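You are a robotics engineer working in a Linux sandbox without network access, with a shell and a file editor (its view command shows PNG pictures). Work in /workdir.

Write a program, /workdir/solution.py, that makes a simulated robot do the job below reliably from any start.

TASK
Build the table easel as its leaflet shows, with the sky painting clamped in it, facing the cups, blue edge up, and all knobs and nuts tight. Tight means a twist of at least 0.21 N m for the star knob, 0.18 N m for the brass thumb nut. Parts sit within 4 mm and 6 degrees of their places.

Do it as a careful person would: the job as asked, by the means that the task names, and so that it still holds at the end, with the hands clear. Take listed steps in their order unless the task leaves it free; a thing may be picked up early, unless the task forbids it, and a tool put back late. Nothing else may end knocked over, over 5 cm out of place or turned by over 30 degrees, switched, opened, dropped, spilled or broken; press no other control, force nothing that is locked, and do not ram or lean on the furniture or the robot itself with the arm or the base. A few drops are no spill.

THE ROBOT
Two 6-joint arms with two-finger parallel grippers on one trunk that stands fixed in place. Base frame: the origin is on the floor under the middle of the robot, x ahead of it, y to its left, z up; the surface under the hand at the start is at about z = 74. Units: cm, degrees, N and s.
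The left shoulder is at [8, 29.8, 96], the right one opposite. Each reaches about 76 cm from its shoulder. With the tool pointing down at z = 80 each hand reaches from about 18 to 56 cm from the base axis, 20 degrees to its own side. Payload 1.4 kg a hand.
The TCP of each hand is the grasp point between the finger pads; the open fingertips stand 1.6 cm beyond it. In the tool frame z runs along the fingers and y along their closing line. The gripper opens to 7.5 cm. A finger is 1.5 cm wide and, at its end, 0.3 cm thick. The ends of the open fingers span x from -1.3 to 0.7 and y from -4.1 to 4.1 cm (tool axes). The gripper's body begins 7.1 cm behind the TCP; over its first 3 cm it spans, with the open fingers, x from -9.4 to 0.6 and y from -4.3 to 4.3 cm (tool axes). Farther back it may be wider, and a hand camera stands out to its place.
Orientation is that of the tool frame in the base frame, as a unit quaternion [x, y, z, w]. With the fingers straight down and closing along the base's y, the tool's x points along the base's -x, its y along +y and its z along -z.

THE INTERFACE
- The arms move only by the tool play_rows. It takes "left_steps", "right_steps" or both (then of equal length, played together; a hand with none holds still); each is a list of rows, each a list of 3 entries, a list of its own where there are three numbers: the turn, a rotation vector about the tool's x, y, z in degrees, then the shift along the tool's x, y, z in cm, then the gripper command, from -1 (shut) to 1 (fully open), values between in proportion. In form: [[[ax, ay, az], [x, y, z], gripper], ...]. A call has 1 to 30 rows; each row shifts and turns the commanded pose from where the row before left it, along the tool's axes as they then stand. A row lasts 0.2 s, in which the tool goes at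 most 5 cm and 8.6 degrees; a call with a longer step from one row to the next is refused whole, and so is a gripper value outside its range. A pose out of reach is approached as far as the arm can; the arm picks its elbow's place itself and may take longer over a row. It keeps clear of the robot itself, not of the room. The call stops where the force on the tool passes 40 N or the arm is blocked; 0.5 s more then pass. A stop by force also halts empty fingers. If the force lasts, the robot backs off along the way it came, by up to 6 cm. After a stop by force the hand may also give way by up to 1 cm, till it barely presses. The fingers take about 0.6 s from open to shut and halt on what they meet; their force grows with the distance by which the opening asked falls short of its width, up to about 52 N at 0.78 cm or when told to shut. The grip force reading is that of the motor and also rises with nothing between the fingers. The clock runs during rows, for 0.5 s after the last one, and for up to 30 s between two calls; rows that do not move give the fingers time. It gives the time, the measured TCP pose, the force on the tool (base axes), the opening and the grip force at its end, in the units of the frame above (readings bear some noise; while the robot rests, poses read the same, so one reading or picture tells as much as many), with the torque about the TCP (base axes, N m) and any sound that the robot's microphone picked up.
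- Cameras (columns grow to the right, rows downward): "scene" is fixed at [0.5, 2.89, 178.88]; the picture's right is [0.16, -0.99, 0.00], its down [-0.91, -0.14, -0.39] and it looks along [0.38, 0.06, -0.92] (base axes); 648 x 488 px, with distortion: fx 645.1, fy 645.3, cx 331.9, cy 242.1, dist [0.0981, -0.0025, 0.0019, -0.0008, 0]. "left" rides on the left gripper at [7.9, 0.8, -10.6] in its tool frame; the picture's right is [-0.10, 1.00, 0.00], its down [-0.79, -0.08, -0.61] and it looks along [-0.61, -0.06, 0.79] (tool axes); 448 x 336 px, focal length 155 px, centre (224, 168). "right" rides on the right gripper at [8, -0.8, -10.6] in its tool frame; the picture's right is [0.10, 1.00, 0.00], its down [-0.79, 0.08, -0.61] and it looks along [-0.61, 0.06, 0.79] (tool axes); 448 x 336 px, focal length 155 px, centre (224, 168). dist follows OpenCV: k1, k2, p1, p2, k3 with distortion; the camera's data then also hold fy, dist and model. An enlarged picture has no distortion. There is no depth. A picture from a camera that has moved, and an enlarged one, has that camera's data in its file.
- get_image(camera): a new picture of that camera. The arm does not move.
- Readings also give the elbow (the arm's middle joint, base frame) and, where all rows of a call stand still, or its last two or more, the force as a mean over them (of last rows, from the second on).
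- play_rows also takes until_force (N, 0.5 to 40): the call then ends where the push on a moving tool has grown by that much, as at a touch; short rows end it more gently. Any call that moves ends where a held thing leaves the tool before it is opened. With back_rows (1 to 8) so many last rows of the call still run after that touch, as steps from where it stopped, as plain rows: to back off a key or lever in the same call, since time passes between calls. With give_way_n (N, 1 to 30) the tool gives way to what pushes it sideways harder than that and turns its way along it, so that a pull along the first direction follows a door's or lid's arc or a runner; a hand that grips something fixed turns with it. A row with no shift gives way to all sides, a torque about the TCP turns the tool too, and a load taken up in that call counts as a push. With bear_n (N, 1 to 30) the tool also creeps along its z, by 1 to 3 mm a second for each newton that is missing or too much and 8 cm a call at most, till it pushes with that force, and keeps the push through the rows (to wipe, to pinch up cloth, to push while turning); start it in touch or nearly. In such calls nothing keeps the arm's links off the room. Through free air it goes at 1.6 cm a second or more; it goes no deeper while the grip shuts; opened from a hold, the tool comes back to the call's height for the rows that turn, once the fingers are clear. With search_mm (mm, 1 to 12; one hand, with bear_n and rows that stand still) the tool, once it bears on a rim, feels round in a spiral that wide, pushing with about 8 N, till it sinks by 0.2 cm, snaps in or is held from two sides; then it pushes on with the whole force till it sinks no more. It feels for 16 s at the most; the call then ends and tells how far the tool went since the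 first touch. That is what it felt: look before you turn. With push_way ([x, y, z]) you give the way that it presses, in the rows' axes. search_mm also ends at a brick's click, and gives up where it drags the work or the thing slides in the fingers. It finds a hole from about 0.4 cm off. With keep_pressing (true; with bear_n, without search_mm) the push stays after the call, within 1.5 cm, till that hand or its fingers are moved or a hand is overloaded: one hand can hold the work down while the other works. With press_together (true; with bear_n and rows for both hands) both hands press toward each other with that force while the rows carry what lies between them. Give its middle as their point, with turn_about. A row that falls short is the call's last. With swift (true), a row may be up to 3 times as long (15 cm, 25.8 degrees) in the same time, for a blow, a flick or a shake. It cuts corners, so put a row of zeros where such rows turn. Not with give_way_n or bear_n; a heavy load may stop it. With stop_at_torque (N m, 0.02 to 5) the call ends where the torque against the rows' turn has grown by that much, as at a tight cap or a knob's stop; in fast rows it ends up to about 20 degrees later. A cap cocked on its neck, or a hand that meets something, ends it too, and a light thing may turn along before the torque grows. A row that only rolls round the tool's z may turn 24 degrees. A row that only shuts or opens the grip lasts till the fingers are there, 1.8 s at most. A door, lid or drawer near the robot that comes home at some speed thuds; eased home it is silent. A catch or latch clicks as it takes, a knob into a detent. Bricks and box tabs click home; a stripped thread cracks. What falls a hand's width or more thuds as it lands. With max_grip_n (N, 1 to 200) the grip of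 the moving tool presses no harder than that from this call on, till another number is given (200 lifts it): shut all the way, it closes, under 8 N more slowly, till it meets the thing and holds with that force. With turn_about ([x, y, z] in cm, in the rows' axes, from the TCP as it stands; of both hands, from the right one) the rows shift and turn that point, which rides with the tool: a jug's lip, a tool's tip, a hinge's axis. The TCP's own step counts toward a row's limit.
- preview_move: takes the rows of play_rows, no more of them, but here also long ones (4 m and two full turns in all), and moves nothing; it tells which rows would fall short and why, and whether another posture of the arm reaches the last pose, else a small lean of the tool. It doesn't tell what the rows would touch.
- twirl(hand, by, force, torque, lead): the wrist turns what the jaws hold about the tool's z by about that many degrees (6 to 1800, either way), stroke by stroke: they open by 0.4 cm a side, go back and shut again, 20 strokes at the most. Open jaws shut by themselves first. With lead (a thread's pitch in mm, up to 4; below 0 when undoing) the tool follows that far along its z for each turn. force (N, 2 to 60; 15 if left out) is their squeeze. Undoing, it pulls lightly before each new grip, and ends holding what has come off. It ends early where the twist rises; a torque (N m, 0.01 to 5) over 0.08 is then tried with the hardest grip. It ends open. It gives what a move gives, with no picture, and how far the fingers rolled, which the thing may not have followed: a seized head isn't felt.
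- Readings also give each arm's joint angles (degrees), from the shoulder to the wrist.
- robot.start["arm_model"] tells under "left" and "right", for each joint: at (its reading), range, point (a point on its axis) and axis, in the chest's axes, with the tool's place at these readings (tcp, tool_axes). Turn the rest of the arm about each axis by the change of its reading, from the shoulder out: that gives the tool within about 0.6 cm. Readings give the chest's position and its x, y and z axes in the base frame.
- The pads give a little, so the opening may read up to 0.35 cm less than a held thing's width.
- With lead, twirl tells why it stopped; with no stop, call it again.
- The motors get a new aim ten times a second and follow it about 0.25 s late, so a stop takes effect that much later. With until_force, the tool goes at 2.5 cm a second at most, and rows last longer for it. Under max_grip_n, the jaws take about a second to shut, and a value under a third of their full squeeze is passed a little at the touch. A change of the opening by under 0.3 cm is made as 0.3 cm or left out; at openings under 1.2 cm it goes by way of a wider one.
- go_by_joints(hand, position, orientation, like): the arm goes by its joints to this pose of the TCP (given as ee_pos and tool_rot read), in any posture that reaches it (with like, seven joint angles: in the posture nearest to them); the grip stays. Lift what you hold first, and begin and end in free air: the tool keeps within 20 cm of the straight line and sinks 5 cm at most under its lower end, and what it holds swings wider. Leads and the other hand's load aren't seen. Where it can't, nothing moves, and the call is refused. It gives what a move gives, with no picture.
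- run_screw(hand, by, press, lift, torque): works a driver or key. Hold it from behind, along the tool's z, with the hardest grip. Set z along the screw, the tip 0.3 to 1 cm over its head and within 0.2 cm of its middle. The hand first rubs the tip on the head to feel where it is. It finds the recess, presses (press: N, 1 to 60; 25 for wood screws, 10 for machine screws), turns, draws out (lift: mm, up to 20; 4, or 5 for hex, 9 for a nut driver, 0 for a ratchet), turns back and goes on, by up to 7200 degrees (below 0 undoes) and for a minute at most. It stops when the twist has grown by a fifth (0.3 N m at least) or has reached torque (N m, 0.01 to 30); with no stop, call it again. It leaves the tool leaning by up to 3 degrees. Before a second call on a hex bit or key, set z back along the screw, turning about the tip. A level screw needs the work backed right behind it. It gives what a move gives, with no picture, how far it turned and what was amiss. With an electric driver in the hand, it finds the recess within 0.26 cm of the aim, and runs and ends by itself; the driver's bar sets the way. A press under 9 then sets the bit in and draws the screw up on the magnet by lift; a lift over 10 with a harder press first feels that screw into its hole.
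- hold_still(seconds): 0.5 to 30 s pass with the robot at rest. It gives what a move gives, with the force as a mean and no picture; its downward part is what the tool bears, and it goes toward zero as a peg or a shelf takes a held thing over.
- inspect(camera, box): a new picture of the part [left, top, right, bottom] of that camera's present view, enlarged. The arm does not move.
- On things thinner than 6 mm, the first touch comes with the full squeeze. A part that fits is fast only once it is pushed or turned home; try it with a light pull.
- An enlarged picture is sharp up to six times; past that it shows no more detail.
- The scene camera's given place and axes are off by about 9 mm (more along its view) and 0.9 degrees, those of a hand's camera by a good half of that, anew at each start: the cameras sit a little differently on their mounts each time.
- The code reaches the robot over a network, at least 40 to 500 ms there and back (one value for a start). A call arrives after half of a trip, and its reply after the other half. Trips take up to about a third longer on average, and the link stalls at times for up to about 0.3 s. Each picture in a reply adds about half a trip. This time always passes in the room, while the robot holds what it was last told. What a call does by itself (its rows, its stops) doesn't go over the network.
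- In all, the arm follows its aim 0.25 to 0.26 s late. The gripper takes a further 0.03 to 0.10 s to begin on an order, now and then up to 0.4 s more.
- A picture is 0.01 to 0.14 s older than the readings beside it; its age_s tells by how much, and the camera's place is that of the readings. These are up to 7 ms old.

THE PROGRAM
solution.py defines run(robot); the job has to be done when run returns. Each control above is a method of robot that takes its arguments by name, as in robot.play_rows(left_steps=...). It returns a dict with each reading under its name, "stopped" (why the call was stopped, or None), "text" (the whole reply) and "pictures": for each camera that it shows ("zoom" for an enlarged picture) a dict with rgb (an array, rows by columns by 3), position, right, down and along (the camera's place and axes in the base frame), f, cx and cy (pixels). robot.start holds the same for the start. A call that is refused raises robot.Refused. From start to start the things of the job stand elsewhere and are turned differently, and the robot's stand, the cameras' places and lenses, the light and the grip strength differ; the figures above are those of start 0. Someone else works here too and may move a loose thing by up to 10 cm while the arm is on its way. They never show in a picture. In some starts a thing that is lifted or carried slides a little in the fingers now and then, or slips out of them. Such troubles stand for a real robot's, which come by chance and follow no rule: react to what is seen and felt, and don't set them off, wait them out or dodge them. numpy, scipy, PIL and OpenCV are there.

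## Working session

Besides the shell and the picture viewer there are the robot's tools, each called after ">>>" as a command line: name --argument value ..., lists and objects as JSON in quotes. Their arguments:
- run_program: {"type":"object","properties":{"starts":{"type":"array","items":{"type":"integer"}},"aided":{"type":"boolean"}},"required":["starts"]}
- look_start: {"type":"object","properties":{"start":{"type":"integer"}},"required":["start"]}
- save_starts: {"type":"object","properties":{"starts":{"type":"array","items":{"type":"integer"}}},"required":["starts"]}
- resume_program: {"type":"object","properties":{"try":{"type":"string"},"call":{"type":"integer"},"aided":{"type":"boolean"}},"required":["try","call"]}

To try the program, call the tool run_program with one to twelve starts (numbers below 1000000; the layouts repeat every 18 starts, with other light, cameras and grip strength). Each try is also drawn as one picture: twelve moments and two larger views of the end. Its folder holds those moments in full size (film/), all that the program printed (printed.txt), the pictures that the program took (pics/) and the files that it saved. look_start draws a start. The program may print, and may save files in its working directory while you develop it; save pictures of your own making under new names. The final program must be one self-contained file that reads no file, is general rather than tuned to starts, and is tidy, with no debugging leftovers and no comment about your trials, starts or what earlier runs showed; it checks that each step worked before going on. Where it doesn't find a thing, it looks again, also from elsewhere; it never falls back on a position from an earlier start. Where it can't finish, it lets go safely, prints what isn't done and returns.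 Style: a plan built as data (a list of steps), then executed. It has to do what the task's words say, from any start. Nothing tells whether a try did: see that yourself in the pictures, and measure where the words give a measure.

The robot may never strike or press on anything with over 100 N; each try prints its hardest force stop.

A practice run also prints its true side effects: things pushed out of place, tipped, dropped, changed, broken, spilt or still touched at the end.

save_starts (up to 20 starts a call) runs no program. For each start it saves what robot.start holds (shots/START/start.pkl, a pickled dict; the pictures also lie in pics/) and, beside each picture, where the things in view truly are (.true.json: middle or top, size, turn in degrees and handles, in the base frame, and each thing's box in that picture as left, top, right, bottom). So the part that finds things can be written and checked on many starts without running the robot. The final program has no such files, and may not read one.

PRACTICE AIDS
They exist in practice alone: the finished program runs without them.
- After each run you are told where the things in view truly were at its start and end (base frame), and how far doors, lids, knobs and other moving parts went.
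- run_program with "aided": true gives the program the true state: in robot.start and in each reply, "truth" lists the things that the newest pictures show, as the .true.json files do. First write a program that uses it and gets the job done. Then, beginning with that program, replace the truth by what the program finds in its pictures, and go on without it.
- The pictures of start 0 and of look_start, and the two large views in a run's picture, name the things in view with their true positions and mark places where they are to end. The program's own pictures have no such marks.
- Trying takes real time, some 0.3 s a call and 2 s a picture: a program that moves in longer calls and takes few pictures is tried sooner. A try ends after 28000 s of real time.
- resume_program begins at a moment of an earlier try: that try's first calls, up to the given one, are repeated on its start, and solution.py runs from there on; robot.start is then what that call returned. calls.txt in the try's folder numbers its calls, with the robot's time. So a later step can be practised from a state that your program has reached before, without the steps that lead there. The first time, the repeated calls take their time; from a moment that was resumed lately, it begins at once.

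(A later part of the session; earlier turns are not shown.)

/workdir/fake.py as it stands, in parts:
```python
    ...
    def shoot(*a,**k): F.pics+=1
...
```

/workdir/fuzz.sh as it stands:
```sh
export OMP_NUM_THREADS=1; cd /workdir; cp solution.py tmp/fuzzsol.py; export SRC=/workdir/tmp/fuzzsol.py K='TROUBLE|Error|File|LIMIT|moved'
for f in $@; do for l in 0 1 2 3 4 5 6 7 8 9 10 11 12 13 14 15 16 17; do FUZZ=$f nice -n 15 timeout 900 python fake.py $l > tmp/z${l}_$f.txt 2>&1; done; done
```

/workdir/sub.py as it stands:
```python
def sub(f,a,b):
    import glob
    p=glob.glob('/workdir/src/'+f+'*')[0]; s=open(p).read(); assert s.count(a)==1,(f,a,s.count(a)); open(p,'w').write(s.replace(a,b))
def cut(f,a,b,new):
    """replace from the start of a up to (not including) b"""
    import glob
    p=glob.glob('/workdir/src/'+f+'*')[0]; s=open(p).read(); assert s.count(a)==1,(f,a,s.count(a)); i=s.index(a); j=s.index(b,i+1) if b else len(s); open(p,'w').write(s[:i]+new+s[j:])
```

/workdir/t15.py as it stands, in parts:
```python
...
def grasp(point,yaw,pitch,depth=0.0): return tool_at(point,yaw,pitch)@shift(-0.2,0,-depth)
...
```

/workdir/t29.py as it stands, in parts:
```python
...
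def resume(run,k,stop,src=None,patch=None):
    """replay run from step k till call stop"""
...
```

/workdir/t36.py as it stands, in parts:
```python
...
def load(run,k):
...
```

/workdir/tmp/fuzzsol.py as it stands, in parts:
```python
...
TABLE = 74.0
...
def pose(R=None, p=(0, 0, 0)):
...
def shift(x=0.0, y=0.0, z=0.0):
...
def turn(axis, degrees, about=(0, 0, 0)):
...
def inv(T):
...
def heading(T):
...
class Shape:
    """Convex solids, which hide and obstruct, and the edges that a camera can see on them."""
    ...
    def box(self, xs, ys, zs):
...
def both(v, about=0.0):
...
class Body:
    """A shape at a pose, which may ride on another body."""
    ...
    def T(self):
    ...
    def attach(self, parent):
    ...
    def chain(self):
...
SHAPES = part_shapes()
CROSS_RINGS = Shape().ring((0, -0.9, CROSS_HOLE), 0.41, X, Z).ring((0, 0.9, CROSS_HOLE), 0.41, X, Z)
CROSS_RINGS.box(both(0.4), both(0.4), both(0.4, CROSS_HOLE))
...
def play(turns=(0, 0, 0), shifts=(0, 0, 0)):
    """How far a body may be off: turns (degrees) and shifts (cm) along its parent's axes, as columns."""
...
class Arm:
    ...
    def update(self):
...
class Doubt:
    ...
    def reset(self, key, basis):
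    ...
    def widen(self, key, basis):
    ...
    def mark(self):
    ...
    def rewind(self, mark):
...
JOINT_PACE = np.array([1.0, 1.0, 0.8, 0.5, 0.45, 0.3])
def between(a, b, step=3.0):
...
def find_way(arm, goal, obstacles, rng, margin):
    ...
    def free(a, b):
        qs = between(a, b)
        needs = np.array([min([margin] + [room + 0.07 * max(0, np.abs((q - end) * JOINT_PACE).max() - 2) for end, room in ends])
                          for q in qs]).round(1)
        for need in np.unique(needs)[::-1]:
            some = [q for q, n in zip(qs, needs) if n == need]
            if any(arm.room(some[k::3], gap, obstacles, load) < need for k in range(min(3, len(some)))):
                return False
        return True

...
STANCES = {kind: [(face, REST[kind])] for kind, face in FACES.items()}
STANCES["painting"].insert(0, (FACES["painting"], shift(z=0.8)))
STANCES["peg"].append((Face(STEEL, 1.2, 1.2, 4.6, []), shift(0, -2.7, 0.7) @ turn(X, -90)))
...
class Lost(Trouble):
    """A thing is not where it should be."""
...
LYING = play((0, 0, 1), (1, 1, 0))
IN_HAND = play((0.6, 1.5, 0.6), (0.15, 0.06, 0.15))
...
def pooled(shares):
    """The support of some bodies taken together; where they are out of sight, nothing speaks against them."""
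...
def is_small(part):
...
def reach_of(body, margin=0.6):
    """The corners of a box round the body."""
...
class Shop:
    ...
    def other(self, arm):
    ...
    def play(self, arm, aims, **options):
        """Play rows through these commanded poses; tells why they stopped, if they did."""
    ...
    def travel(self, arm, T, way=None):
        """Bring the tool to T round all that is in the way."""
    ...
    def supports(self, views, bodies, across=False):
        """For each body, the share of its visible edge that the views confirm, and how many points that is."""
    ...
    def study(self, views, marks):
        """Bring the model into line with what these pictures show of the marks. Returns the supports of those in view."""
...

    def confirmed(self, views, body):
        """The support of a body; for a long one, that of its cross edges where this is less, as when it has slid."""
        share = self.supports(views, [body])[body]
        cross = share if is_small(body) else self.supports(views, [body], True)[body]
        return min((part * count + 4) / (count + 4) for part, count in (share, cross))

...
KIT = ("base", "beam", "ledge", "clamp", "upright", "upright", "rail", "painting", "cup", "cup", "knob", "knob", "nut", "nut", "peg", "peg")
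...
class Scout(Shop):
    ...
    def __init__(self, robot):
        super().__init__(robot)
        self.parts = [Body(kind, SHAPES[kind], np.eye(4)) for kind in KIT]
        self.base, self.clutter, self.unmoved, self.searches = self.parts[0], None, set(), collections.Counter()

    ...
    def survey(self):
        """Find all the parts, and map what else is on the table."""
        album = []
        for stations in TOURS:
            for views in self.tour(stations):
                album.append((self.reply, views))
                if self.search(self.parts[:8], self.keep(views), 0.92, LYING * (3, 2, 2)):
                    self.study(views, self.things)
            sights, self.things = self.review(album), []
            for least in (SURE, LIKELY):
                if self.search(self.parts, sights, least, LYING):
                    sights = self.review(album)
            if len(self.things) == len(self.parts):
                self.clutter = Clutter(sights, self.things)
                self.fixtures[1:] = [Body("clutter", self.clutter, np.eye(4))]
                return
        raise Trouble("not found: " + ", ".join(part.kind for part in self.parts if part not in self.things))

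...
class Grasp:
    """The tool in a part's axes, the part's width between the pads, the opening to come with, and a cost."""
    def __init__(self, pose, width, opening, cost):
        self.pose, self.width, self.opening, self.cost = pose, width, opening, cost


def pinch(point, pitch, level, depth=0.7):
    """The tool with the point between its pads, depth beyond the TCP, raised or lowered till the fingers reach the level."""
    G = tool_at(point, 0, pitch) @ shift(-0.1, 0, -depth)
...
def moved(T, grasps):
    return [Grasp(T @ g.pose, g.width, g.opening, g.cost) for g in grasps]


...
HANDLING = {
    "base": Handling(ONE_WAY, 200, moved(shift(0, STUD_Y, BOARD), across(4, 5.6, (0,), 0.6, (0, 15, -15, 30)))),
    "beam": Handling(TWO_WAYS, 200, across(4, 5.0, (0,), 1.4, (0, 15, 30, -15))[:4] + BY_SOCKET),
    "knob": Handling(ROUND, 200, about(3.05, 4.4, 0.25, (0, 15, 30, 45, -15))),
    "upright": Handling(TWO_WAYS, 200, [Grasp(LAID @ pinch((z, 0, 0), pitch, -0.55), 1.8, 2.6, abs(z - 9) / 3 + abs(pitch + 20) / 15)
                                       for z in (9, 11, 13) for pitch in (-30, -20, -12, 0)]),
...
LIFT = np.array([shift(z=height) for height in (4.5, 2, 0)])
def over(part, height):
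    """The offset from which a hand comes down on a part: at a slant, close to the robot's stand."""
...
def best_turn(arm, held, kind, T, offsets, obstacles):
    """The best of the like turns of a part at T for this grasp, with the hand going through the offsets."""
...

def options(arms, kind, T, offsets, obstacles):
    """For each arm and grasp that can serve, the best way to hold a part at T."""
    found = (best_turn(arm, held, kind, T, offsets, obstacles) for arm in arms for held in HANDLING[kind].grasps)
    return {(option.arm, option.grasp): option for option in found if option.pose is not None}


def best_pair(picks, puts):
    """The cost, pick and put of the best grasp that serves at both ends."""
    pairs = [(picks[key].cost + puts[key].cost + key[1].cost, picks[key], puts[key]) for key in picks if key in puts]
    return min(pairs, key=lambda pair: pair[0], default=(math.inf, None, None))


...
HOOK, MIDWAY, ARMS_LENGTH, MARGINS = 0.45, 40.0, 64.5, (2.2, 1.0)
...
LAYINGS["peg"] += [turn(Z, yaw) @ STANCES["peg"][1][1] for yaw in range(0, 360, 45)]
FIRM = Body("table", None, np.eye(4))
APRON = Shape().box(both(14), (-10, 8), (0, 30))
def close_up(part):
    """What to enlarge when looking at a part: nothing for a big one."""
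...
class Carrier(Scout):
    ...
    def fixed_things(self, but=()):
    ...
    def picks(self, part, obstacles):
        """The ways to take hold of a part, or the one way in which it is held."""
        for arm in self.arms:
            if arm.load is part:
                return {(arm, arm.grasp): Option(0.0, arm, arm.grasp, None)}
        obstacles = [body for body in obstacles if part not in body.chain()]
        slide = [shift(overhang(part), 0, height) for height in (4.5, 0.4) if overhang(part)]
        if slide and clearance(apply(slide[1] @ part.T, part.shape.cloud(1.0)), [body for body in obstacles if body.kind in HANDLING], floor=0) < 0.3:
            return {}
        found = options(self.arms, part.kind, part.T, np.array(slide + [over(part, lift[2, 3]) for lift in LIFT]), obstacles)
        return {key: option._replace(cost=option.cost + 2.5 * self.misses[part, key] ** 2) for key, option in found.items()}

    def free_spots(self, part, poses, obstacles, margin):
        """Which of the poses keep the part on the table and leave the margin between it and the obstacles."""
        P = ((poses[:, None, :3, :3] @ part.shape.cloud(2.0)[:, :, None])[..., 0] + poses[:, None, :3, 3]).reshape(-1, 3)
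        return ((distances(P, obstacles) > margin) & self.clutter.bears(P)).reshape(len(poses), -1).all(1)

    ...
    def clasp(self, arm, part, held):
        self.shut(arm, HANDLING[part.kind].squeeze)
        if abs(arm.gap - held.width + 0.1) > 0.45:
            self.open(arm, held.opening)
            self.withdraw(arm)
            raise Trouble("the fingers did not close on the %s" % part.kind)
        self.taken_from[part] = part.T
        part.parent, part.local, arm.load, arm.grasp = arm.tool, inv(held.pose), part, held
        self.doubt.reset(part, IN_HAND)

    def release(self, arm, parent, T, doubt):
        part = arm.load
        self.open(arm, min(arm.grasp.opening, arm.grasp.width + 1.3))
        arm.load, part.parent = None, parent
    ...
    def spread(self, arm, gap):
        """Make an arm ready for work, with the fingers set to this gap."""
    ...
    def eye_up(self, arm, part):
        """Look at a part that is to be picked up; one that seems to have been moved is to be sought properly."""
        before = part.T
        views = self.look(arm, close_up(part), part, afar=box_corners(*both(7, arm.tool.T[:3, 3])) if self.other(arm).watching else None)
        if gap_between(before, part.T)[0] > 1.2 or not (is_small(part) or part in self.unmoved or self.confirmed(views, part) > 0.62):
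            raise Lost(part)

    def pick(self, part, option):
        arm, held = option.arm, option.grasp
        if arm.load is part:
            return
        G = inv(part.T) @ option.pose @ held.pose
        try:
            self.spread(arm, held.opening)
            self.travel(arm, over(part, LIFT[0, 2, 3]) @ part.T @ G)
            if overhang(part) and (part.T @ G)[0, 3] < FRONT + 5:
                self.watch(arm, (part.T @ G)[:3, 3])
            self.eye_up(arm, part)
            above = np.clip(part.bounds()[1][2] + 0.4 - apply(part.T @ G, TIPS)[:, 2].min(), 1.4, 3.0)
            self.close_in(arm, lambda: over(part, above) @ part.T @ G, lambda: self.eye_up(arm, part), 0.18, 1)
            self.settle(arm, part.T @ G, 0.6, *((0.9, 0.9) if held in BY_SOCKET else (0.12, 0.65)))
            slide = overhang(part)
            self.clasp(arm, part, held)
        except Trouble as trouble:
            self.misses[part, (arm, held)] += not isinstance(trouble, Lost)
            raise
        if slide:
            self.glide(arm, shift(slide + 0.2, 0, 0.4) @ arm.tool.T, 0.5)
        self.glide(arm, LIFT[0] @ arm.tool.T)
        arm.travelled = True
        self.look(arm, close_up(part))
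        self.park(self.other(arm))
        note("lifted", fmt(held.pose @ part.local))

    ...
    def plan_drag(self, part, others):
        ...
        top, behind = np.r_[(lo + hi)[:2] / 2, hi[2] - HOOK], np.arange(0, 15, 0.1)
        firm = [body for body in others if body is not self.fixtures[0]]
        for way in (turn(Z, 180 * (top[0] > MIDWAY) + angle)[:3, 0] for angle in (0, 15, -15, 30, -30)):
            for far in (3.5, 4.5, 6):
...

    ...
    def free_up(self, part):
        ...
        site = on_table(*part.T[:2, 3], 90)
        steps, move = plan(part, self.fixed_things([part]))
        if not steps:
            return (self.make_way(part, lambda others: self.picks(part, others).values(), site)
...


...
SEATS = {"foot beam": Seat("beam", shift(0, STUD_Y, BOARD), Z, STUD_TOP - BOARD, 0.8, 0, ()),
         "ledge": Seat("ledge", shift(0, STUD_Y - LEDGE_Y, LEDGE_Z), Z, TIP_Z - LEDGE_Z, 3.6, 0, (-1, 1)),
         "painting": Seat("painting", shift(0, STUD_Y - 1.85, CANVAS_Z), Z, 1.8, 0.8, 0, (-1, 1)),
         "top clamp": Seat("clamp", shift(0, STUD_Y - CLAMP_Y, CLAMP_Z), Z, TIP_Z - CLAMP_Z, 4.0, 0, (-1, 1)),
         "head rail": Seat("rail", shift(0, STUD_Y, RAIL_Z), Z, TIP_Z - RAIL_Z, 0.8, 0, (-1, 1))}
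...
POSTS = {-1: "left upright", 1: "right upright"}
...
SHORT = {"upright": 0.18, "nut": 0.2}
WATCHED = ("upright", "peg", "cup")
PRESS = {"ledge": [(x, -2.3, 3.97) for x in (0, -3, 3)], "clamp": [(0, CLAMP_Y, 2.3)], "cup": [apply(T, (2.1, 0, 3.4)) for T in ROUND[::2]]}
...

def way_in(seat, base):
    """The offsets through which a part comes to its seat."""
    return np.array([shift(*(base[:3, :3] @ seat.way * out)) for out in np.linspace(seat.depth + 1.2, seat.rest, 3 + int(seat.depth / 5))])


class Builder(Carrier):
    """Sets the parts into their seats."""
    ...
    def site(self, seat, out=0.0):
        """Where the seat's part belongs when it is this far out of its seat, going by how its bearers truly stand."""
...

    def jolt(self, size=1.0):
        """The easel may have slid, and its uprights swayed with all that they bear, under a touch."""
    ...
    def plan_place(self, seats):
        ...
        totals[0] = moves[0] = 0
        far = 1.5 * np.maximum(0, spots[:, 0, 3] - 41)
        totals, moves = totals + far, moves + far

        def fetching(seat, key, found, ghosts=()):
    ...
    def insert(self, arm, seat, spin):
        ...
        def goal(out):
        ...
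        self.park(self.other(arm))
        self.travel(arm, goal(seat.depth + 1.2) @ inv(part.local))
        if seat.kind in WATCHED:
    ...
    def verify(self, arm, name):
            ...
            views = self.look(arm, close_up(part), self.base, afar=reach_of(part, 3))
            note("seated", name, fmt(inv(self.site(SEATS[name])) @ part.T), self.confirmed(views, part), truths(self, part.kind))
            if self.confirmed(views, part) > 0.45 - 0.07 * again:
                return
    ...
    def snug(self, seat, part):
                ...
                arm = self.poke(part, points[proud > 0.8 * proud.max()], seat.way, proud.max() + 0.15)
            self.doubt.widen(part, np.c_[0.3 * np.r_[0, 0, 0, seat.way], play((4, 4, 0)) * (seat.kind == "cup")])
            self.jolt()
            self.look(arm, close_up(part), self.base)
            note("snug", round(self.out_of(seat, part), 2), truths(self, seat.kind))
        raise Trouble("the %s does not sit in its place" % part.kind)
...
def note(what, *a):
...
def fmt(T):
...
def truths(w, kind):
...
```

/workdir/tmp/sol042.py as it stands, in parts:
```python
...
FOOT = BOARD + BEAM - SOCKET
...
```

```bash
cd /workdir && cat t53.py; cat dbg.py | head -70; grep -h "seek" runs/04[012]_*/log.txt | awk '{print $4}' | sort | uniq -c
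```

```text
from t29 import *
def patch(G):
    fw=G['find_way']
    def f(arm,goal,obs,rng,margin):
        way=fw(arm,goal,obs,rng,margin); G['LAST']=(arm,way,obs,margin,arm.load and arm.load.local); return way
    G['find_way']=f
G=resume('042_start152',15,638,patch=patch); globals().update({k:v for k,v in G.items() if not k.startswith('__') and k not in('load','G')})
arm,way,obs,margin,L=G['LAST']; w=G['W']; print(margin,len(way)); B=inv(w.base.T)
ups=[b for b in obs if b.kind in('upright','ledge')]
for a,b in zip(way,way[1:]):
    print('leg')
    qs=[a]+between(a,b,1.5)
    for q in qs[::max(1,len(qs)//14)]+[b]:
        T=arm.tool_of(links(arm.side,q))@L; print(fmt(B@T),'%.2f'%clearance(apply(T,SHAPES['painting'].cloud(1.0)),ups,floor=0))
import pickle, time as _time, traceback
_LOG = open("log.txt", "w"); _N = [0]; _T0 = _time.time(); _NOW = [0]
np.set_printoptions(precision=2, suppress=True, linewidth=200)
def say(*a):
    print("%4.0f #%d" % (_NOW[0], _C[0]), *a, file=_LOG, flush=True)
def _draw(view, bodies, screens):
    im = view.rgb.copy()
    for b in bodies:
        P, D = view.visible(b, screens)
        if len(P) == 0: continue
        U, N, _, Q = view.normals(b.T, P, D); o, w = view.edges_near(U, N, 2)
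        for u, oo, ww in zip(U, o, w):
            cv2.circle(im, (int(u[0] * 16), int(u[1] * 16)), 10, (0, 255, 255) if ww > 0 and abs(oo) < 1 else (255, 0, 0), -1, cv2.LINE_AA, 4)
    return im
def note(what, *a):
    if what == "play":
        side, n, options, r = a; _NOW[0] = r["time"]
        extra = " | ".join(l for l in r["text"].split("\n") if l and not l.startswith(("time", "left_", "right_", "chest", "truth", "left joints", "right joints")))[:300]
        say("  play", side[0], n, options or "", np.array(r[side + "_ee_pos"]), "F", r[side + "_wrist_force"], "M", r[side + "_torque"], "gap", r[side + "_finger_gap"], extra)
    elif what == "study":
        views, shares, shop = a; _N[0] += 1
        say("  study", _N[0], " ".join("%s %.2f/%d" % (b.kind, s, n) for b, (s, n) in shares.items()))
        scr = shop.screens(); ims = [_draw(v, list(shares), scr) for v in views]
        h = max(i.shape[0] for i in ims)
        cv2.imwrite("v%03d.jpg" % _N[0], np.hstack([np.pad(i, ((0, h - len(i)), (0, 0), (0, 0))) for i in ims])[..., ::-1])
    elif what != "try":
        say(what, *a)
NAMES = {'easel base': 'base', 'foot beam': 'beam', 'star knob': 'knob', 'easel upright': 'upright', 'ledge peg': 'peg', 'canvas ledge': 'ledge', 'sky painting': 'painting', 'top clamp': 'clamp', 'head rail': 'rail', 'brass thumb nut': 'nut', 'dipper cup': 'cup'}
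def truth_pose(t):
    T = on_table(t['centre'][0], t['centre'][1], t['yaw'])
    if t['name'] == 'easel upright': T = T @ shift(0, -13.1, .9) @ turn(X, -90)
    if t['name'] == 'sky painting': T = T @ shift(z=.8)
    return T
def fmt(T):
    return "%s %s" % (T[:3, 3].round(2), np.degrees(log3(T[:3, :3])).round(1))
class Rec:
    """logs replies so that a run can be replayed offline"""
    def __init__(self, robot):
        self.robot, self.start, self.Refused = robot, robot.start, robot.Refused
        self.f = open("replies.pkl", "wb"); self.save("start", {}, robot.start)
    def save(self, name, k, r):
        r = dict(r); r["pictures"] = {c: dict(p, rgb=cv2.imencode(".png", p["rgb"])[1]) for c, p in (r.get("pictures") or {}).items()}
        pickle.dump((name, k, r), self.f); self.f.flush()
    def __getattr__(self, name):
        def call(**k):
            r = getattr(self.robot, name)(**k); self.save(name, k, r); _C[0] += 1; return r
        return call
_C = [0]
import sys, types, os
def _expose():
    m = sys.modules.setdefault(__name__, types.ModuleType(__name__)); m.__dict__.update(globals())
class _P(pickle.Pickler):
    def persistent_id(self, o):
        if isinstance(o, Shape):
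            return next((k for k, s in SHAPES.items() if s is o), None)
        return "robot" if isinstance(o, Rec) else None
    def reducer_override(self, o):
        if isinstance(o, type) and globals().get(o.__name__) is o: return (eval, ("__import__('builtins')._G[%r]" % o.__name__,))
        return NotImplemented
RESUME = None; UPTO = 99
def checkpoint(w, k, step):
    if RESUME and k < RESUME[1] or k > UPTO: return False
    _P(open("state_%s.pkl" % k, "wb")).dump((_C[0], w)); say("STEP", k, *step[:1], step[1] if len(step) > 1 and isinstance(step[1], str) else "", "cpu %.0f real %.0f" % (_time.process_time(), _time.time() - _T0))
    return True
def begin(robot):
    return restore(robot, "/workdir/runs/%s/state_%d.pkl" % RESUME) if RESUME else Builder(Rec(robot))
def restore(robot, path):
    import builtins; builtins._G = globals()
    rec = Rec(robot)
    class U(pickle.Unpickler):
     27 base
      4 beam
      4 clamp
      1 cup
      8 ledge
      6 nut
      8 painting
     20 peg
      2 rail
      4 upright
```

```bash
cd /workdir && cat > t55.py <<'E'
from t29 import *
import sys
run,step,stop=sys.argv[1],int(sys.argv[2]),int(sys.argv[3]); nv=int(sys.argv[4])
G=resume(run,step,stop); globals().update({k:v for k,v in G.items() if not k.startswith('__') and k not in('load','G')})
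w=G['W']; arm=[a for a in w.arms if a.load][0]; part=arm.load; views=G['SHOTS'][-nv:]
print([v.camera is arm.camera for v in views])
def show(t): print(t,fmt(arm.grasp.pose@part.local),'all',np.round(w.supports(views,[part])[part],2),'cross',np.round(w.supports(views,[part],True)[part],2))
show('now'); L=part.local
for d in np.arange(-1,1.01,0.1):
    part.local=L@shift(z=d); show('%.1f'%d)
part.local=L
for seed in range(4):
    m=w.doubt.mark(); w.rng=np.random.default_rng(seed)
    w.doubt.widen(part,4*IN_HAND); w.study(views,[part]); show('seek'); w.doubt.rewind(m)
E
python t55.py 042_start153 13 529 2 | tail -28; python t55.py 042_start153 13 536 3 | tail -28
```

```text
[True, True]
now [-0.15 -0.03 -0.09] [-0.3  0.5  0. ] all [  0.54 130.  ] cross [ 0.17 60.  ]
-1.0 [-0.15 -0.03 -1.09] [-0.3  0.5  0. ] all [  0.48 146.  ] cross [ 0.14 59.  ]
-0.9 [-0.15 -0.03 -0.99] [-0.3  0.5  0. ] all [  0.5 144. ] cross [ 0.14 58.  ]
-0.8 [-0.15 -0.03 -0.89] [-0.3  0.5  0. ] all [  0.52 142.  ] cross [ 0.16 58.  ]
-0.7 [-0.15 -0.03 -0.79] [-0.3  0.5  0. ] all [  0.62 140.  ] cross [ 0.36 58.  ]
-0.6 [-0.15 -0.03 -0.69] [-0.3  0.5  0. ] all [  0.61 139.  ] cross [ 0.31 59.  ]
-0.5 [-0.15 -0.03 -0.59] [-0.3  0.5  0. ] all [  0.76 137.  ] cross [ 0.48 60.  ]
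-0.4 [-0.15 -0.03 -0.49] [-0.3  0.5  0. ] all [  0.91 137.  ] cross [ 0.85 60.  ]
-0.3 [-0.15 -0.03 -0.39] [-0.3  0.5  0. ] all [  0.66 136.  ] cross [ 0.34 61.  ]
-0.2 [-0.15 -0.03 -0.29] [-0.3  0.5  0. ] all [  0.61 134.  ] cross [ 0.23 60.  ]
-0.1 [-0.15 -0.03 -0.19] [-0.3  0.5  0. ] all [  0.57 132.  ] cross [ 0.15 60.  ]
-0.0 [-0.15 -0.03 -0.09] [-0.3  0.5  0. ] all [  0.54 130.  ] cross [ 0.17 60.  ]
0.1 [-0.15 -0.03  0.01] [-0.3  0.5  0. ] all [  0.57 126.  ] cross [ 0.22 59.  ]
0.2 [-0.14 -0.02  0.11] [-0.3  0.5  0. ] all [  0.59 123.  ] cross [ 0.22 58.  ]
0.3 [-0.14 -0.02  0.21] [-0.3  0.5  0. ] all [  0.52 122.  ] cross [ 0.12 58.  ]
0.4 [-0.14 -0.02  0.31] [-0.3  0.5  0. ] all [  0.52 120.  ] cross [ 0.17 59.  ]
0.5 [-0.14 -0.02  0.41] [-0.3  0.5  0. ] all [  0.48 115.  ] cross [ 0.11 56.  ]
0.6 [-0.14 -0.02  0.51] [-0.3  0.5  0. ] all [  0.54 112.  ] cross [ 0.17 54.  ]
0.7 [-0.14 -0.02  0.61] [-0.3  0.5  0. ] all [  0.53 109.  ] cross [ 0.23 52.  ]
0.8 [-0.14 -0.02  0.71] [-0.3  0.5  0. ] all [  0.53 108.  ] cross [ 0.18 51.  ]
0.9 [-0.14 -0.02  0.81] [-0.3  0.5  0. ] all [  0.52 107.  ] cross [ 0.2 50. ]
1.0 [-0.14 -0.02  0.91] [-0.3  0.5  0. ] all [  0.5 105. ] cross [ 0.1 48. ]
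seek [-0.2  -0.03 -0.45] [-0.4  0.3  0. ] all [  0.91 136.  ] cross [ 0.85 59.  ]
seek [-0.2  -0.03 -0.45] [-0.4  0.3  0. ] all [  0.91 136.  ] cross [ 0.85 59.  ]
seek [-0.2  -0.03 -0.45] [-0.4  0.3  0. ] all [  0.91 136.  ] cross [ 0.85 59.  ]
seek [-0.2  -0.03 -0.45] [-0.4  0.3  0. ] all [  0.91 136.  ] cross [ 0.85 59.  ]
[True, True, False]
now [-0.06  0.02 -0.06] [0.1 0.4 0. ] all [  0.53 181.  ] cross [ 0.16 64.  ]
-1.0 [-0.07  0.02 -1.06] [0.1 0.4 0. ] all [  0.49 218.  ] cross [ 0.16 69.  ]
-0.9 [-0.07  0.02 -0.96] [0.1 0.4 0. ] all [  0.52 214.  ] cross [ 0.22 69.  ]
-0.8 [-0.07  0.02 -0.86] [0.1 0.4 0. ] all [  0.57 211.  ] cross [ 0.3 69. ]
-0.7 [-0.06  0.02 -0.76] [0.1 0.4 0. ] all [  0.58 207.  ] cross [ 0.26 68.  ]
-0.6 [-0.06  0.02 -0.66] [0.1 0.4 0. ] all [  0.61 203.  ] cross [ 0.25 68.  ]
-0.5 [-0.06  0.02 -0.56] [0.1 0.4 0. ] all [  0.76 197.  ] cross [ 0.68 66.  ]
-0.4 [-0.06  0.02 -0.46] [0.1 0.4 0. ] all [  0.73 194.  ] cross [ 0.62 66.  ]
-0.3 [-0.06  0.02 -0.36] [0.1 0.4 0. ] all [  0.64 192.  ] cross [ 0.38 66.  ]
-0.2 [-0.06  0.02 -0.26] [0.1 0.4 0. ] all [  0.56 189.  ] cross [ 0.15 66.  ]
-0.1 [-0.06  0.02 -0.16] [0.1 0.4 0. ] all [  0.54 184.  ] cross [ 0.14 65.  ]
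-0.0 [-0.06  0.02 -0.06] [0.1 0.4 0. ] all [  0.53 181.  ] cross [ 0.16 64.  ]
0.1 [-0.06  0.02  0.04] [0.1 0.4 0. ] all [  0.53 177.  ] cross [ 0.17 64.  ]
0.2 [-0.06  0.02  0.14] [0.1 0.4 0. ] all [  0.51 174.  ] cross [ 0.15 65.  ]
0.3 [-0.06  0.01  0.24] [0.1 0.4 0. ] all [  0.5 172. ] cross [ 0.18 66.  ]
0.4 [-0.06  0.01  0.34] [0.1 0.4 0. ] all [  0.51 166.  ] cross [ 0.16 64.  ]
0.5 [-0.06  0.01  0.44] [0.1 0.4 0. ] all [  0.5 156. ] cross [ 0.16 58.  ]
0.6 [-0.05  0.01  0.54] [0.1 0.4 0. ] all [  0.49 152.  ] cross [ 0.18 57.  ]
0.7 [-0.05  0.01  0.64] [0.1 0.4 0. ] all [  0.5 145. ] cross [ 0.13 52.  ]
0.8 [-0.05  0.01  0.74] [0.1 0.4 0. ] all [  0.49 143.  ] cross [ 0.14 51.  ]
0.9 [-0.05  0.01  0.84] [0.1 0.4 0. ] all [  0.48 138.  ] cross [ 0.15 47.  ]
1.0 [-0.05  0.01  0.94] [0.1 0.4 0. ] all [  0.52 134.  ] cross [ 0.17 46.  ]
seek [-0.05  0.02 -0.53] [ 0.1  0.3 -0. ] all [  0.77 198.  ] cross [ 0.7 67. ]
seek [-0.05  0.02 -0.53] [ 0.1  0.3 -0. ] all [  0.78 197.  ] cross [ 0.73 66.  ]
seek [-0.05  0.02 -0.53] [ 0.1  0.3 -0. ] all [  0.78 197.  ] cross [ 0.73 66.  ]
seek [-0.05  0.02 -0.53] [ 0.1  0.3 -0. ] all [  0.78 197.  ] cross [ 0.73 66.  ]
```

```bash
cd /workdir && cat > t56.py <<'E'
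from t36 import *
import glob,re
for run in sorted(glob.glob('/workdir/runs/04[12]_*')):
    run=run.split('/')[-1]; out=[]
    for k in (12,14,15,16,17,18,22):
        try: W=load(run,k)
        except Exception as e: continue
        s=[]
        for n in ('left upright','right upright'):
            if n in W.seated:
                L=W.seated[n].local; s.append('%5.1f%5.1f%5.2f'%(*np.degrees(L[:2,2]),L[2,3]-FOOT))
        out.append('%d:'%k+' /'.join(s))
    print(run[4:],' '.join(out[:5]))
E
SRC=/workdir/tmp/sol042.py python t56.py
```

```text
start126 
start127 12: -0.3  0.3 0.02 /  0.0 -0.1 0.03 14:  0.1 -0.1 0.03 /  0.3 -0.0 0.03 15:  0.1  0.0 0.03 /  0.1 -0.5 0.03 16:  0.1 -0.3 0.03 /  0.1 -0.3 0.03
start129 12: -0.3  0.3-0.00 / -0.3  0.3-0.00 14: -0.2  0.4 0.03 /  0.2  0.4-0.01 15: -0.2 -0.3 0.02 / -0.2 -0.1-0.01 16: -0.2 -0.4 0.02 / -0.2 -0.3-0.01 17: -0.4  0.4 0.02 / -0.3  0.3-0.01
start131 12: -0.3  0.1 0.03 / -0.1  0.1 0.03 14: -0.0 -0.1 0.02 / -0.1 -0.1 0.03 15:  0.3 -0.6 0.02 /  0.3 -0.6 0.03 16:  0.7 -0.7 0.02 /  0.3 -0.7 0.03 17:  0.2 -0.5 0.02 /  0.4 -0.5 0.03
start132 12: -0.2  0.4 0.14 / -0.1  0.3 0.09 14:  0.0  0.3 0.12 /  0.7  0.6 0.09 15: -0.2 -0.4 0.12 / -0.2  0.5 0.09 16: -0.2 -0.5 0.12 / -0.4 -0.5 0.09 17: -0.4 -0.4 0.11 / -0.2 -0.5 0.09
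start133 12: -0.1 -0.0 0.00 / -0.1  0.0 0.02 14: -0.0 -0.0 0.03 /  0.2  0.2 0.03 15:  0.0 -0.4 0.03 /  0.4  0.1 0.03 16: -0.0 -0.4 0.03 / -0.0 -0.4 0.03 17:  0.0  0.0 0.03 /  0.0 -0.2 0.03
start136 12:  0.2 -0.3 0.00 /  0.3 -0.2 0.02 14:  0.2 -0.6 0.00 /  0.9  0.4 0.02 15:  0.5 -0.1 0.00 /  0.4 -0.0 0.02 16:  0.5 -0.0 0.00 /  0.5 -0.0 0.02 17:  0.5  0.2 0.00 / -0.0  0.0 0.02
start137 
start144 12: -0.3  0.1 0.02 / -0.2  0.2 0.03 14: -0.1 -0.3 0.03 / -0.0 -0.2 0.05 15:  1.5  0.0 0.02 /  1.3  0.4 0.05 16:  0.6 -0.6 0.02 /  0.2 -0.5 0.05 17:  0.7 -0.6 0.03 /  0.7 -0.6 0.04
start145 12: -0.3  0.1 0.02 / -0.2  0.1 0.13 14: -0.1  0.1 0.05 / -0.1  0.1 0.13 15:  0.0  0.0 0.05 /  0.0  0.5 0.13
start152 12:  0.1  0.1 0.00 /  0.1  0.1 0.02 14: -0.1  0.3 0.05 /  0.2  0.1 0.03 15:  0.0  0.1 0.05 /  0.1 -0.4 0.03 16:  0.0 -0.2 0.05 /  0.0 -0.1 0.04 17: -0.4  0.4 0.05 /  0.3  0.3 0.04
start153 12: -0.3 -0.1 0.04 /  0.4  0.5-0.00 14:  0.0  0.3 0.05 / -1.7 -3.1 0.01
start155 12: -0.1 -0.1 0.02 / -0.1  0.0 0.02 14: -0.4  0.2 0.03 / -0.4  0.0 0.02 15:  0.6 -0.4 0.03 /  0.7 -0.2 0.03 16:  0.1 -0.5 0.03 / -0.0 -0.5 0.03 17:  0.4 -0.4 0.03 /  0.3 -0.4 0.03
start157 12: -0.5  0.3 0.01 / -0.2  0.2 0.01 14: -0.0 -0.1 0.01 /  0.3 -0.5 0.01 15:  0.2 -0.6 0.01 / -0.2 -0.4 0.01 16:  0.3 -0.5 0.00 /  0.3 -0.5 0.01
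start160 12: -0.2  0.0-0.00 / -0.1  0.0 0.00 14: -0.2  0.1-0.00 /  0.4  0.4 0.02 15: -0.2  0.1 0.01 / -0.0 -0.3 0.02 16: -0.4 -0.6 0.01 / -0.0 -0.5 0.02 17: -0.1  0.2 0.02 /  0.1 -0.0 0.01
start161 12: -0.1  0.4 0.18 / -0.1  0.2 0.03 14:  0.7  0.2 0.15 /  0.1  0.1 0.03 15:  0.0 -0.7 0.14 / -0.3 -0.6 0.03 16:  0.1 -0.6 0.13 / -0.1 -0.5 0.03 17:  0.4 -0.2 0.13 /  0.6 -0.4 0.03
```

```bash
cd /workdir && pkill -f fuzz.sh; pkill -f fake.py; tail -3 tmp/z0_1.txt; cat > ed11.py <<'E'
from sub import *
# --- seeking
cut('h_', '    def confirmed(self, views, body):', None, '''    def confirmed(self, views, body, across=False):
        """The support of a body with all that it bears; across: that of the edges across it where this is less, as when it has slid."""
        family = [thing for thing in self.things if body in thing.chain()]
        return min(pooled(self.supports(views, family, way)) for way in {False, across})

    def seek(self, views, body, doubt, across=False, marks=None, least=0.55):
        """Search more widely for a body that the views don't confirm, and keep what is found if they confirm that better."""
        before, mark = self.confirmed(views, body, across), self.doubt.mark()
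        if before < least:
            self.doubt.widen(body, doubt)
            self.study(views, marks or [body])
            if self.confirmed(views, body, across) < before + (0.03 if marks else 0.15):
                self.doubt.rewind(mark)
            note("seek", body.kind, before, self.confirmed(views, body, across))

    def look(self, arm, around=None, needed=None, whole=True, afar=None):
        """Study the hand's view, and the parts of it and of a second camera's that show the points around and afar.

        The needed thing and the load are sought more widely where they don't show. Returns the pictures."""
        for thing in self.things:
            if thing.parent is None:
                self.doubt.widen(thing, LYING * (0.1, 0.03, 0.03))
        self.doubt.widen(self.scene, play(0.02, 0.03))
        carried, arm.travelled = arm.load is not None and arm.travelled, False
        if carried:
            self.doubt.widen(arm.load, IN_HAND)
        views = [self.shoot(arm)] if whole else []
        second = self.other(arm) if self.other(arm).watching else None
        views += [self.shoot(camera, P) for camera, P in ((arm, around), (second, afar)) if P is not None]
        marks = self.things + arm.fingers * (arm.load is None)
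        shares = self.study(views, marks)
        if needed and afar is None and not any(needed in body.chain() for body in shares):
            views.append(self.shoot(None, reach_of(needed, 6)))
            self.study(views, marks)
        if needed:
            self.seek(views, needed, LYING * (5, 1.2, 1.2), marks=marks)
        if arm.load:
            self.seek(views, arm.load, 4 * IN_HAND, carried)
            arm.grasp = arm.grasp.but_at(inv(arm.load.local))
        if needed and self.confirmed(views, needed) < 0.45:
            raise Lost(needed)
        return views
''')
sub('k_', 'part in self.unmoved or self.confirmed(views, part) > 0.62', 'part in self.unmoved or self.confirmed(views, part, True) > 0.62')
sub('j_', '''        self.pose, self.width, self.opening, self.cost = pose, width, opening, cost
''', '''        self.pose, self.width, self.opening, self.cost = pose, width, opening, cost

    def but_at(self, pose):
        return Grasp(pose, self.width, self.opening, self.cost)
''')
sub('j_', 'return [Grasp(T @ g.pose, g.width, g.opening, g.cost) for g in grasps]', 'return [held.but_at(T @ held.pose) for held in grasps]')
cut('j_', 'def options(arms, kind', 'def best_pair', '''def options(arms, kind, T, offsets, obstacles, skew=0):
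    """For each arm and grasp that can serve, the best way to hold a part at T; skew: once it is turned so about the grasp."""
    found = (best_turn(arm, held, kind, T @ turn(Z, skew, held.pose[:3, 3]), offsets, obstacles) for arm in arms
             for held in HANDLING[kind].grasps + [arm.grasp] * (arm.load is not None and arm.load.kind == kind))
    return {(option.arm, option.grasp): option for option in found if option.pose is not None}


''')
cut('k_', '        found = options(self.arms, part.kind, part.T, np.array(slide', '    def free_spots', '''        offsets = np.array(slide + [over(part, lift[2, 3]) for lift in LIFT])
        found = [option._replace(cost=option.cost + abs(skew) / 2.5 + 2.5 * self.misses[part, key] ** 2) for skew in SKEWS.get(part.kind, (0,))
                 for key, option in options(self.arms, part.kind, part.T, offsets, obstacles, skew).items()]
        return {(option.arm, option.grasp): option for option in sorted(found, key=lambda option: -option.cost)}

''')
sub('k_', '''FIRM = Body(''', '''# The painting may be taken askew: the closing fingers turn it, holder and all, into line with themselves.
SKEWS = {"painting": (0, -10, 10, -18, 18)}
FIRM = Body(''')
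sub('k_', '''            self.spread(arm, held.opening)
            self.travel(arm, over(''', '''            self.spread(arm, held.opening + 1.2 * (part.kind in SKEWS))
            self.travel(arm, over(''')
sub('k_', '''        self.doubt.reset(part, IN_HAND)
''', '''        self.doubt.reset(part, IN_HAND)
        if self.holder.parent is part:
            self.holder.attach(None)
            self.taken_from[part] = self.holder.local = shift(*part.T[:2, 3], TABLE + HOLDER_FLOOR) @ turn(Z, heading(part.T))
''')
sub('k_', '''        steps, move = plan(part, self.fixed_things([part]))
''', '''        steps, move = plan(part, self.fixed_things([part]))
''')
sub('k_', '''        firm = [body for body in others if body is not self.fixtures[0]]
        for way in (turn(Z, 180 * (top[0] > MIDWAY) + angle)[:3, 0] for angle in (0, 15, -15, 30, -30)):''',
'''        firm = [body for body in others if body is not self.fixtures[0]]
        for way in (turn(Z, 180 * (top[0] > MIDWAY) + angle)[:3, 0] for angle in (0, 15, -15, 30, -30) if part.kind != "painting"):''')
sub('c_', '''CROSS_RINGS = Shape()''', '''HOLDER_FLOOR = 0.8
HOLDER = Shape().box(both(4), both(3.2), (-HOLDER_FLOOR, 0)).box(both(4), both(2), (0, 2.5))
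CROSS_RINGS = Shape()''')
sub('g_', 'shift(z=0.8)', 'shift(z=HOLDER_FLOOR)')
sub('i_', '''        self.base, self.clutter,''', '''        self.holder = Body("holder", HOLDER, np.eye(4), self.parts[KIT.index("painting")])
        self.base, self.clutter,''')
sub('i_', '[Body("clutter", self.clutter, np.eye(4))]', '[Body("clutter", self.clutter, np.eye(4)), self.holder]')
# --- ways
cut('f_', '        qs = between(a, b)\n', '            if any(', '''        qs = np.array(between(a, b, 1.0))
        grown = [room + (margin - 0.4) / 10 * np.maximum(0, np.abs((qs - end) * JOINT_PACE).max(1) - 2) for end, room in ends]
        needs = np.minimum(margin, np.min(grown, 0)).round(1)
        tested = (needs < 1.1) | (np.arange(len(qs))[::-1] % 3 == 0)
        for need in np.unique(needs[tested])[::-1]:
            some = qs[tested & (needs == need)]
''')
sub('l_', '''WATCHED = (''', '''STANDOFF = collections.defaultdict(lambda: np.zeros(3), painting=-2.5 * Y)
WATCHED = (''')
cut('l_', '    return np.array([shift(*(base[:3, :3] @ seat.way * out))', 'class Builder', '''    outs = np.outer(np.linspace(seat.depth + 1.2, seat.rest, 3 + int(seat.depth / 5)), seat.way)
    outs[0] += STANDOFF[seat.kind]
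    return np.array([shift(*(base[:3, :3] @ out)) for out in outs])


''')
sub('l_', '        self.travel(arm, goal(seat.depth + 1.2) @ inv(part.local))', '        self.travel(arm, shift(*(self.base.T[:3, :3] @ STANDOFF[seat.kind])) @ goal(seat.depth + 1.2) @ inv(part.local))')
# --- posts
sub('l_', '''    def jolt(self, size=1.0):''', '''    def look(self, *where, **how):
        views = super().look(*where, **how)
        for name in POSTS.values():
            if name in self.seated:
                self.seek(views, self.seated[name], play((1.5, 1.5, 0)), least=0.65)
        return views

    def jolt(self, size=1.0):''')
sub('l_', '''            note("seated", name, fmt(inv(self.site(SEATS[name])) @ part.T), self.confirmed(views, part), truths(self, part.kind))
            if self.confirmed(views, part) > 0.45 - 0.07 * again:''', '''            self.seek(views, part, along(SEATS[name], 0.5), True)
            note("seated", name, fmt(inv(self.site(SEATS[name])) @ part.T), self.confirmed(views, part), self.confirmed(views, part, True), truths(self, part.kind))
            if self.confirmed(views, part, not is_small(part)) > 0.45 - 0.07 * again:''')
sub('l_', '''            self.doubt.widen(part, np.c_[0.3 * np.r_[0, 0, 0, seat.way], play((4, 4, 0)) * (seat.kind == "cup")])
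            self.jolt()
            self.look(arm, close_up(part), self.base)
''', '''            self.doubt.widen(part, np.c_[along(seat, 0.3), play((4, 4, 0)) * (seat.kind == "cup")])
            self.jolt()
            self.seek(self.look(arm, close_up(part), self.base), part, along(seat, 0.5), True)
''')
sub('l_', '''def way_in(seat, base):''', '''def along(seat, far):
    """How far a part may be off along its way into the seat."""
    return far * np.r_[0, 0, 0, seat.way][:, None]


def way_in(seat, base):''')
sub('l_', '''        far = 1.5 * np.maximum(0, spots[:, 0, 3] - 41)
        totals, moves = totals + far, moves + far
''', '''        awkward = 1.5 * np.maximum(0, spots[:, 0, 3] - 41) + 10 * np.maximum(0, -spots[:, 0, 0] - 0.2)
        totals, moves = totals + awkward, moves + awkward
''')
E
python ed11.py && grep -n "grasps.index" src/*.py | cut -c1-140; grep -n "fixtures\[1:\]\|Clutter\|clutter" fake.py
```

```text
== 0 127s sim 1551 pics 389 calls 567
   0 #0 moved beam [17.32 14.19 74.  ] [ 0.   0.  88.6] [17.21 16.78 74.  ] [ 0.   0.  88.6]
   0 #0 moved upright [15.   36.57 74.9 ] [-71.4  65.9 -65.9] [17.8  38.87 74.9 ] [-71.4  65.9 -65.9]
src/k_carry.py:201:        note("shift", part.kind, pick.arm.side, HANDLING[part.kind].grasps.index(pick.grasp), fmt(put.pose))
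src/k_carry.py:295:        note("sweep", part.kind, arm.side, HANDLING["rail"].grasps.index(pick.grasp), fmt(put.pose), move.round(1))
src/l_build.py:211:                note("choose", seat.kind, round(cost, 1), pick.arm.side, HANDLING[seat.kind].grasps.index(pick.grasp))
33:        parts,clutter=pickle.load(open('/workdir/tmp/world%d.pkl'%s,'rb'))
35:        w.clutter=G['Clutter'].__new__(G['Clutter']); w.clutter.__dict__.update(clutter); w.fixtures[1:]=[G['Body']('clutter',w.clutter,np.eye(4))]
```

```bash
cd /workdir && sed -i 's/HANDLING\[[a-z".]*\]\.grasps\.index(pick\.grasp)/which(pick.grasp)/' src/k_carry.py src/l_build.py && sed -n 70,120p dbg.py; cat wrap.py; cat fake.py; cat fuzz.sh
```

```text
    class U(pickle.Unpickler):
        def persistent_load(self, k): return rec if k == "robot" else SHAPES[k]
    _C[0], w = U(open(path, "rb")).load()
    return w
def truths(w, kind):
    return [(t["centre"], t["yaw"], t["tilt"]) for t in w.reply.get("truth", []) if NAMES.get(t["name"]) in (kind, "base")]
_run = run
def run(robot):
    try: _run(robot)
    except Exception: say(traceback.format_exc()); print(traceback.format_exc()[-400:])
    say("END cpu %.0f real %.0f" % (_time.process_time(), _time.time() - _T0))
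"""python fake.py layouts... : runs solution.py on a kinematic robot whose world is the program's own model"""
import sys,os,pickle,json,time,re,numpy as np
def run(s,code):
    d='/workdir/tmp/fake%d'%s+('_'+os.environ['FUZZ'] if 'FUZZ' in os.environ else ''); os.makedirs(d,exist_ok=True); os.chdir(d)
    G={'__name__':'sol'}; exec(compile(code,'solution.py','exec'),G); G['truths']=lambda *a:[]
    R=G['Rotation']
    class Fake:
        Refused=type('Refused',(Exception,),{})
        def __init__(f):
            f.start=pickle.load(open('/workdir/shots/%d/start.pkl'%s,'rb'))
            f.r={k:v for k,v in f.start.items() if k not in('pictures','truth')}; f.T={h:G['read_pose'](f.start,h) for h in('left','right')}; f.n=0; f.pics=0
        def play_rows(f,**k):
            G['_C'][0]+=1; f.r['stopped']=None; f.r['text']=''; m=3 if k.get('swift') else 1; f.r['time']+=.8; W=G['W']
            for h in f.T:
                rows=k.get(h+'_steps',[]); assert len(rows)<=30
                if 'stop_at_torque' in k and rows and min(W.out_of(G['SEATS'][n],p) for n,p in W.seated.items() if p.parent.kind=='tool')<0.03:
                    f.r['stopped']='torque'; rows=rows[:2]
                for a,b,g in rows:
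                    assert np.linalg.norm(a)<8.61*m and np.linalg.norm(b)<5*m,(a,b)
                    f.T[h]=f.T[h]@G['twist'](np.r_[np.radians(a),b]); f.r[h+'_finger_gap']=3.75*(1+g) if g>-1 else W.__dict__.get('width',0); f.r['time']+=.2
                    q=G['inverse'](h,f.T[h])
                    if G['slack'](q)<-1: G['say']('LIMIT',h,q.round())
                f.r[h+'_ee_pos']=f.T[h][:3,3].round(4).tolist(); f.r[h+'_tool_rot']=R.from_matrix(f.T[h][:3,:3]).as_quat().tolist()
            return dict(f.r)
    F=Fake(); B=G['Builder']; clasp=B.clasp; opn=B.open
    def begin(robot): G['W']=B(robot); return G['W']
    def checkpoint(w,k,step): G['say']('STEP',k,step[0],step[1] if len(step)>1 and isinstance(step[1],str) else '','cpu %.0f'%(time.process_time()-c)); return k<=int(os.environ.get('UPTO',99))
    G['begin']=begin; G['checkpoint']=checkpoint
    def fclasp(self,arm,part,held,*a,**k): self.width=held.width; return clasp(self,arm,part,held,*a,**k)
    def fopen(self,arm,gap): self.width=0; return opn(self,arm,gap)
    def shoot(*a,**k): F.pics+=1
    def survey(w):
        parts,clutter=pickle.load(open('/workdir/tmp/world%d.pkl'%s,'rb'))
        for b,(kind,T) in zip(w.parts,parts): b.local=T; w.things.append(b); w.doubt.reset(b,G['LYING'])
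        w.clutter=G['Clutter'].__new__(G['Clutter']); w.clutter.__dict__.update(clutter); w.fixtures[1:]=[G['Body']('clutter',w.clutter,np.eye(4))]
        if 'FUZZ' in os.environ:
            rng=np.random.default_rng(1000*s+int(os.environ['FUZZ']))
            for arm in w.arms: arm.errors[:]=0.8*rng.normal(size=len(arm.errors)); arm.update()
            for b in w.parts: b.local=G['shift'](*rng.normal(0,.1,2))@b.local@G['turn'](G['Z'] if b.kind!='upright' else G['Y'],rng.normal(0,.4))
            for b in (w.parts[1],w.parts[rng.integers(16)])[rng.integers(2):]:
                for _ in range(100):
                    T=G['shift'](*(G['turn'](G['Z'],rng.uniform(0,360))[:3,0]*rng.uniform(2,10)))@b.local
                    if w.free_spots(b,T[None],w.fixed_things([b]),0.6)[0] and T[0,3]<max(60,b.local[0,3]): G['say']('moved',b.kind,G['fmt'](b.local),G['fmt'](T)); b.local=T; break
        for arm in w.arms: w.park(arm)
    rel=B.release
    def frel(self,arm,parent,T,doubt):
        part=arm.load; rel(self,arm,parent,T,doubt)
        if part.kind=='upright' and parent: part.local[2,3]=G['FOOT']
    B.release=frel
    B.find_again=lambda *a:None; B.bottomed=lambda *a:True; B.clasp=fclasp; B.open=fopen; B.shoot=shoot; B.survey=survey
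    B.supports=lambda self,views,bodies,across=False:{b:(1.0,100) for b in bodies}
    B.study=lambda self,views,targets=None,**k:{t:(1.0,100) for t in self.things}
    if os.path.exists('/workdir/hook.py'): exec(open('/workdir/hook.py').read(),G)
    t=time.time(); c=time.process_time(); G['run'](F); G['_LOG'].close()
    L=open('log.txt').read().split('\n'); print('==',s,'%.0fs'%(time.time()-t),'sim %.0f pics %d calls %d'%(F.r['time'],F.pics,G['_C'][0]))
    keep=os.environ.get('K','TROUBLE|Error|File|LIMIT')
    print('\n'.join(l[:170] for l in L if re.search(keep,l) and '  play' not in l and 'turned' not in l),flush=True)
    return G
if __name__=='__main__':
    code=open(os.environ.get('SRC','/workdir/solution.py')).read()
    for s in sys.argv[1:]: G=run(int(s),code)
export OMP_NUM_THREADS=1; cd /workdir; cp solution.py tmp/fuzzsol.py; export SRC=/workdir/tmp/fuzzsol.py K='TROUBLE|Error|File|LIMIT|moved'
for f in $@; do for l in 0 1 2 3 4 5 6 7 8 9 10 11 12 13 14 15 16 17; do FUZZ=$f nice -n 15 timeout 900 python fake.py $l > tmp/z${l}_$f.txt 2>&1; done; done
```

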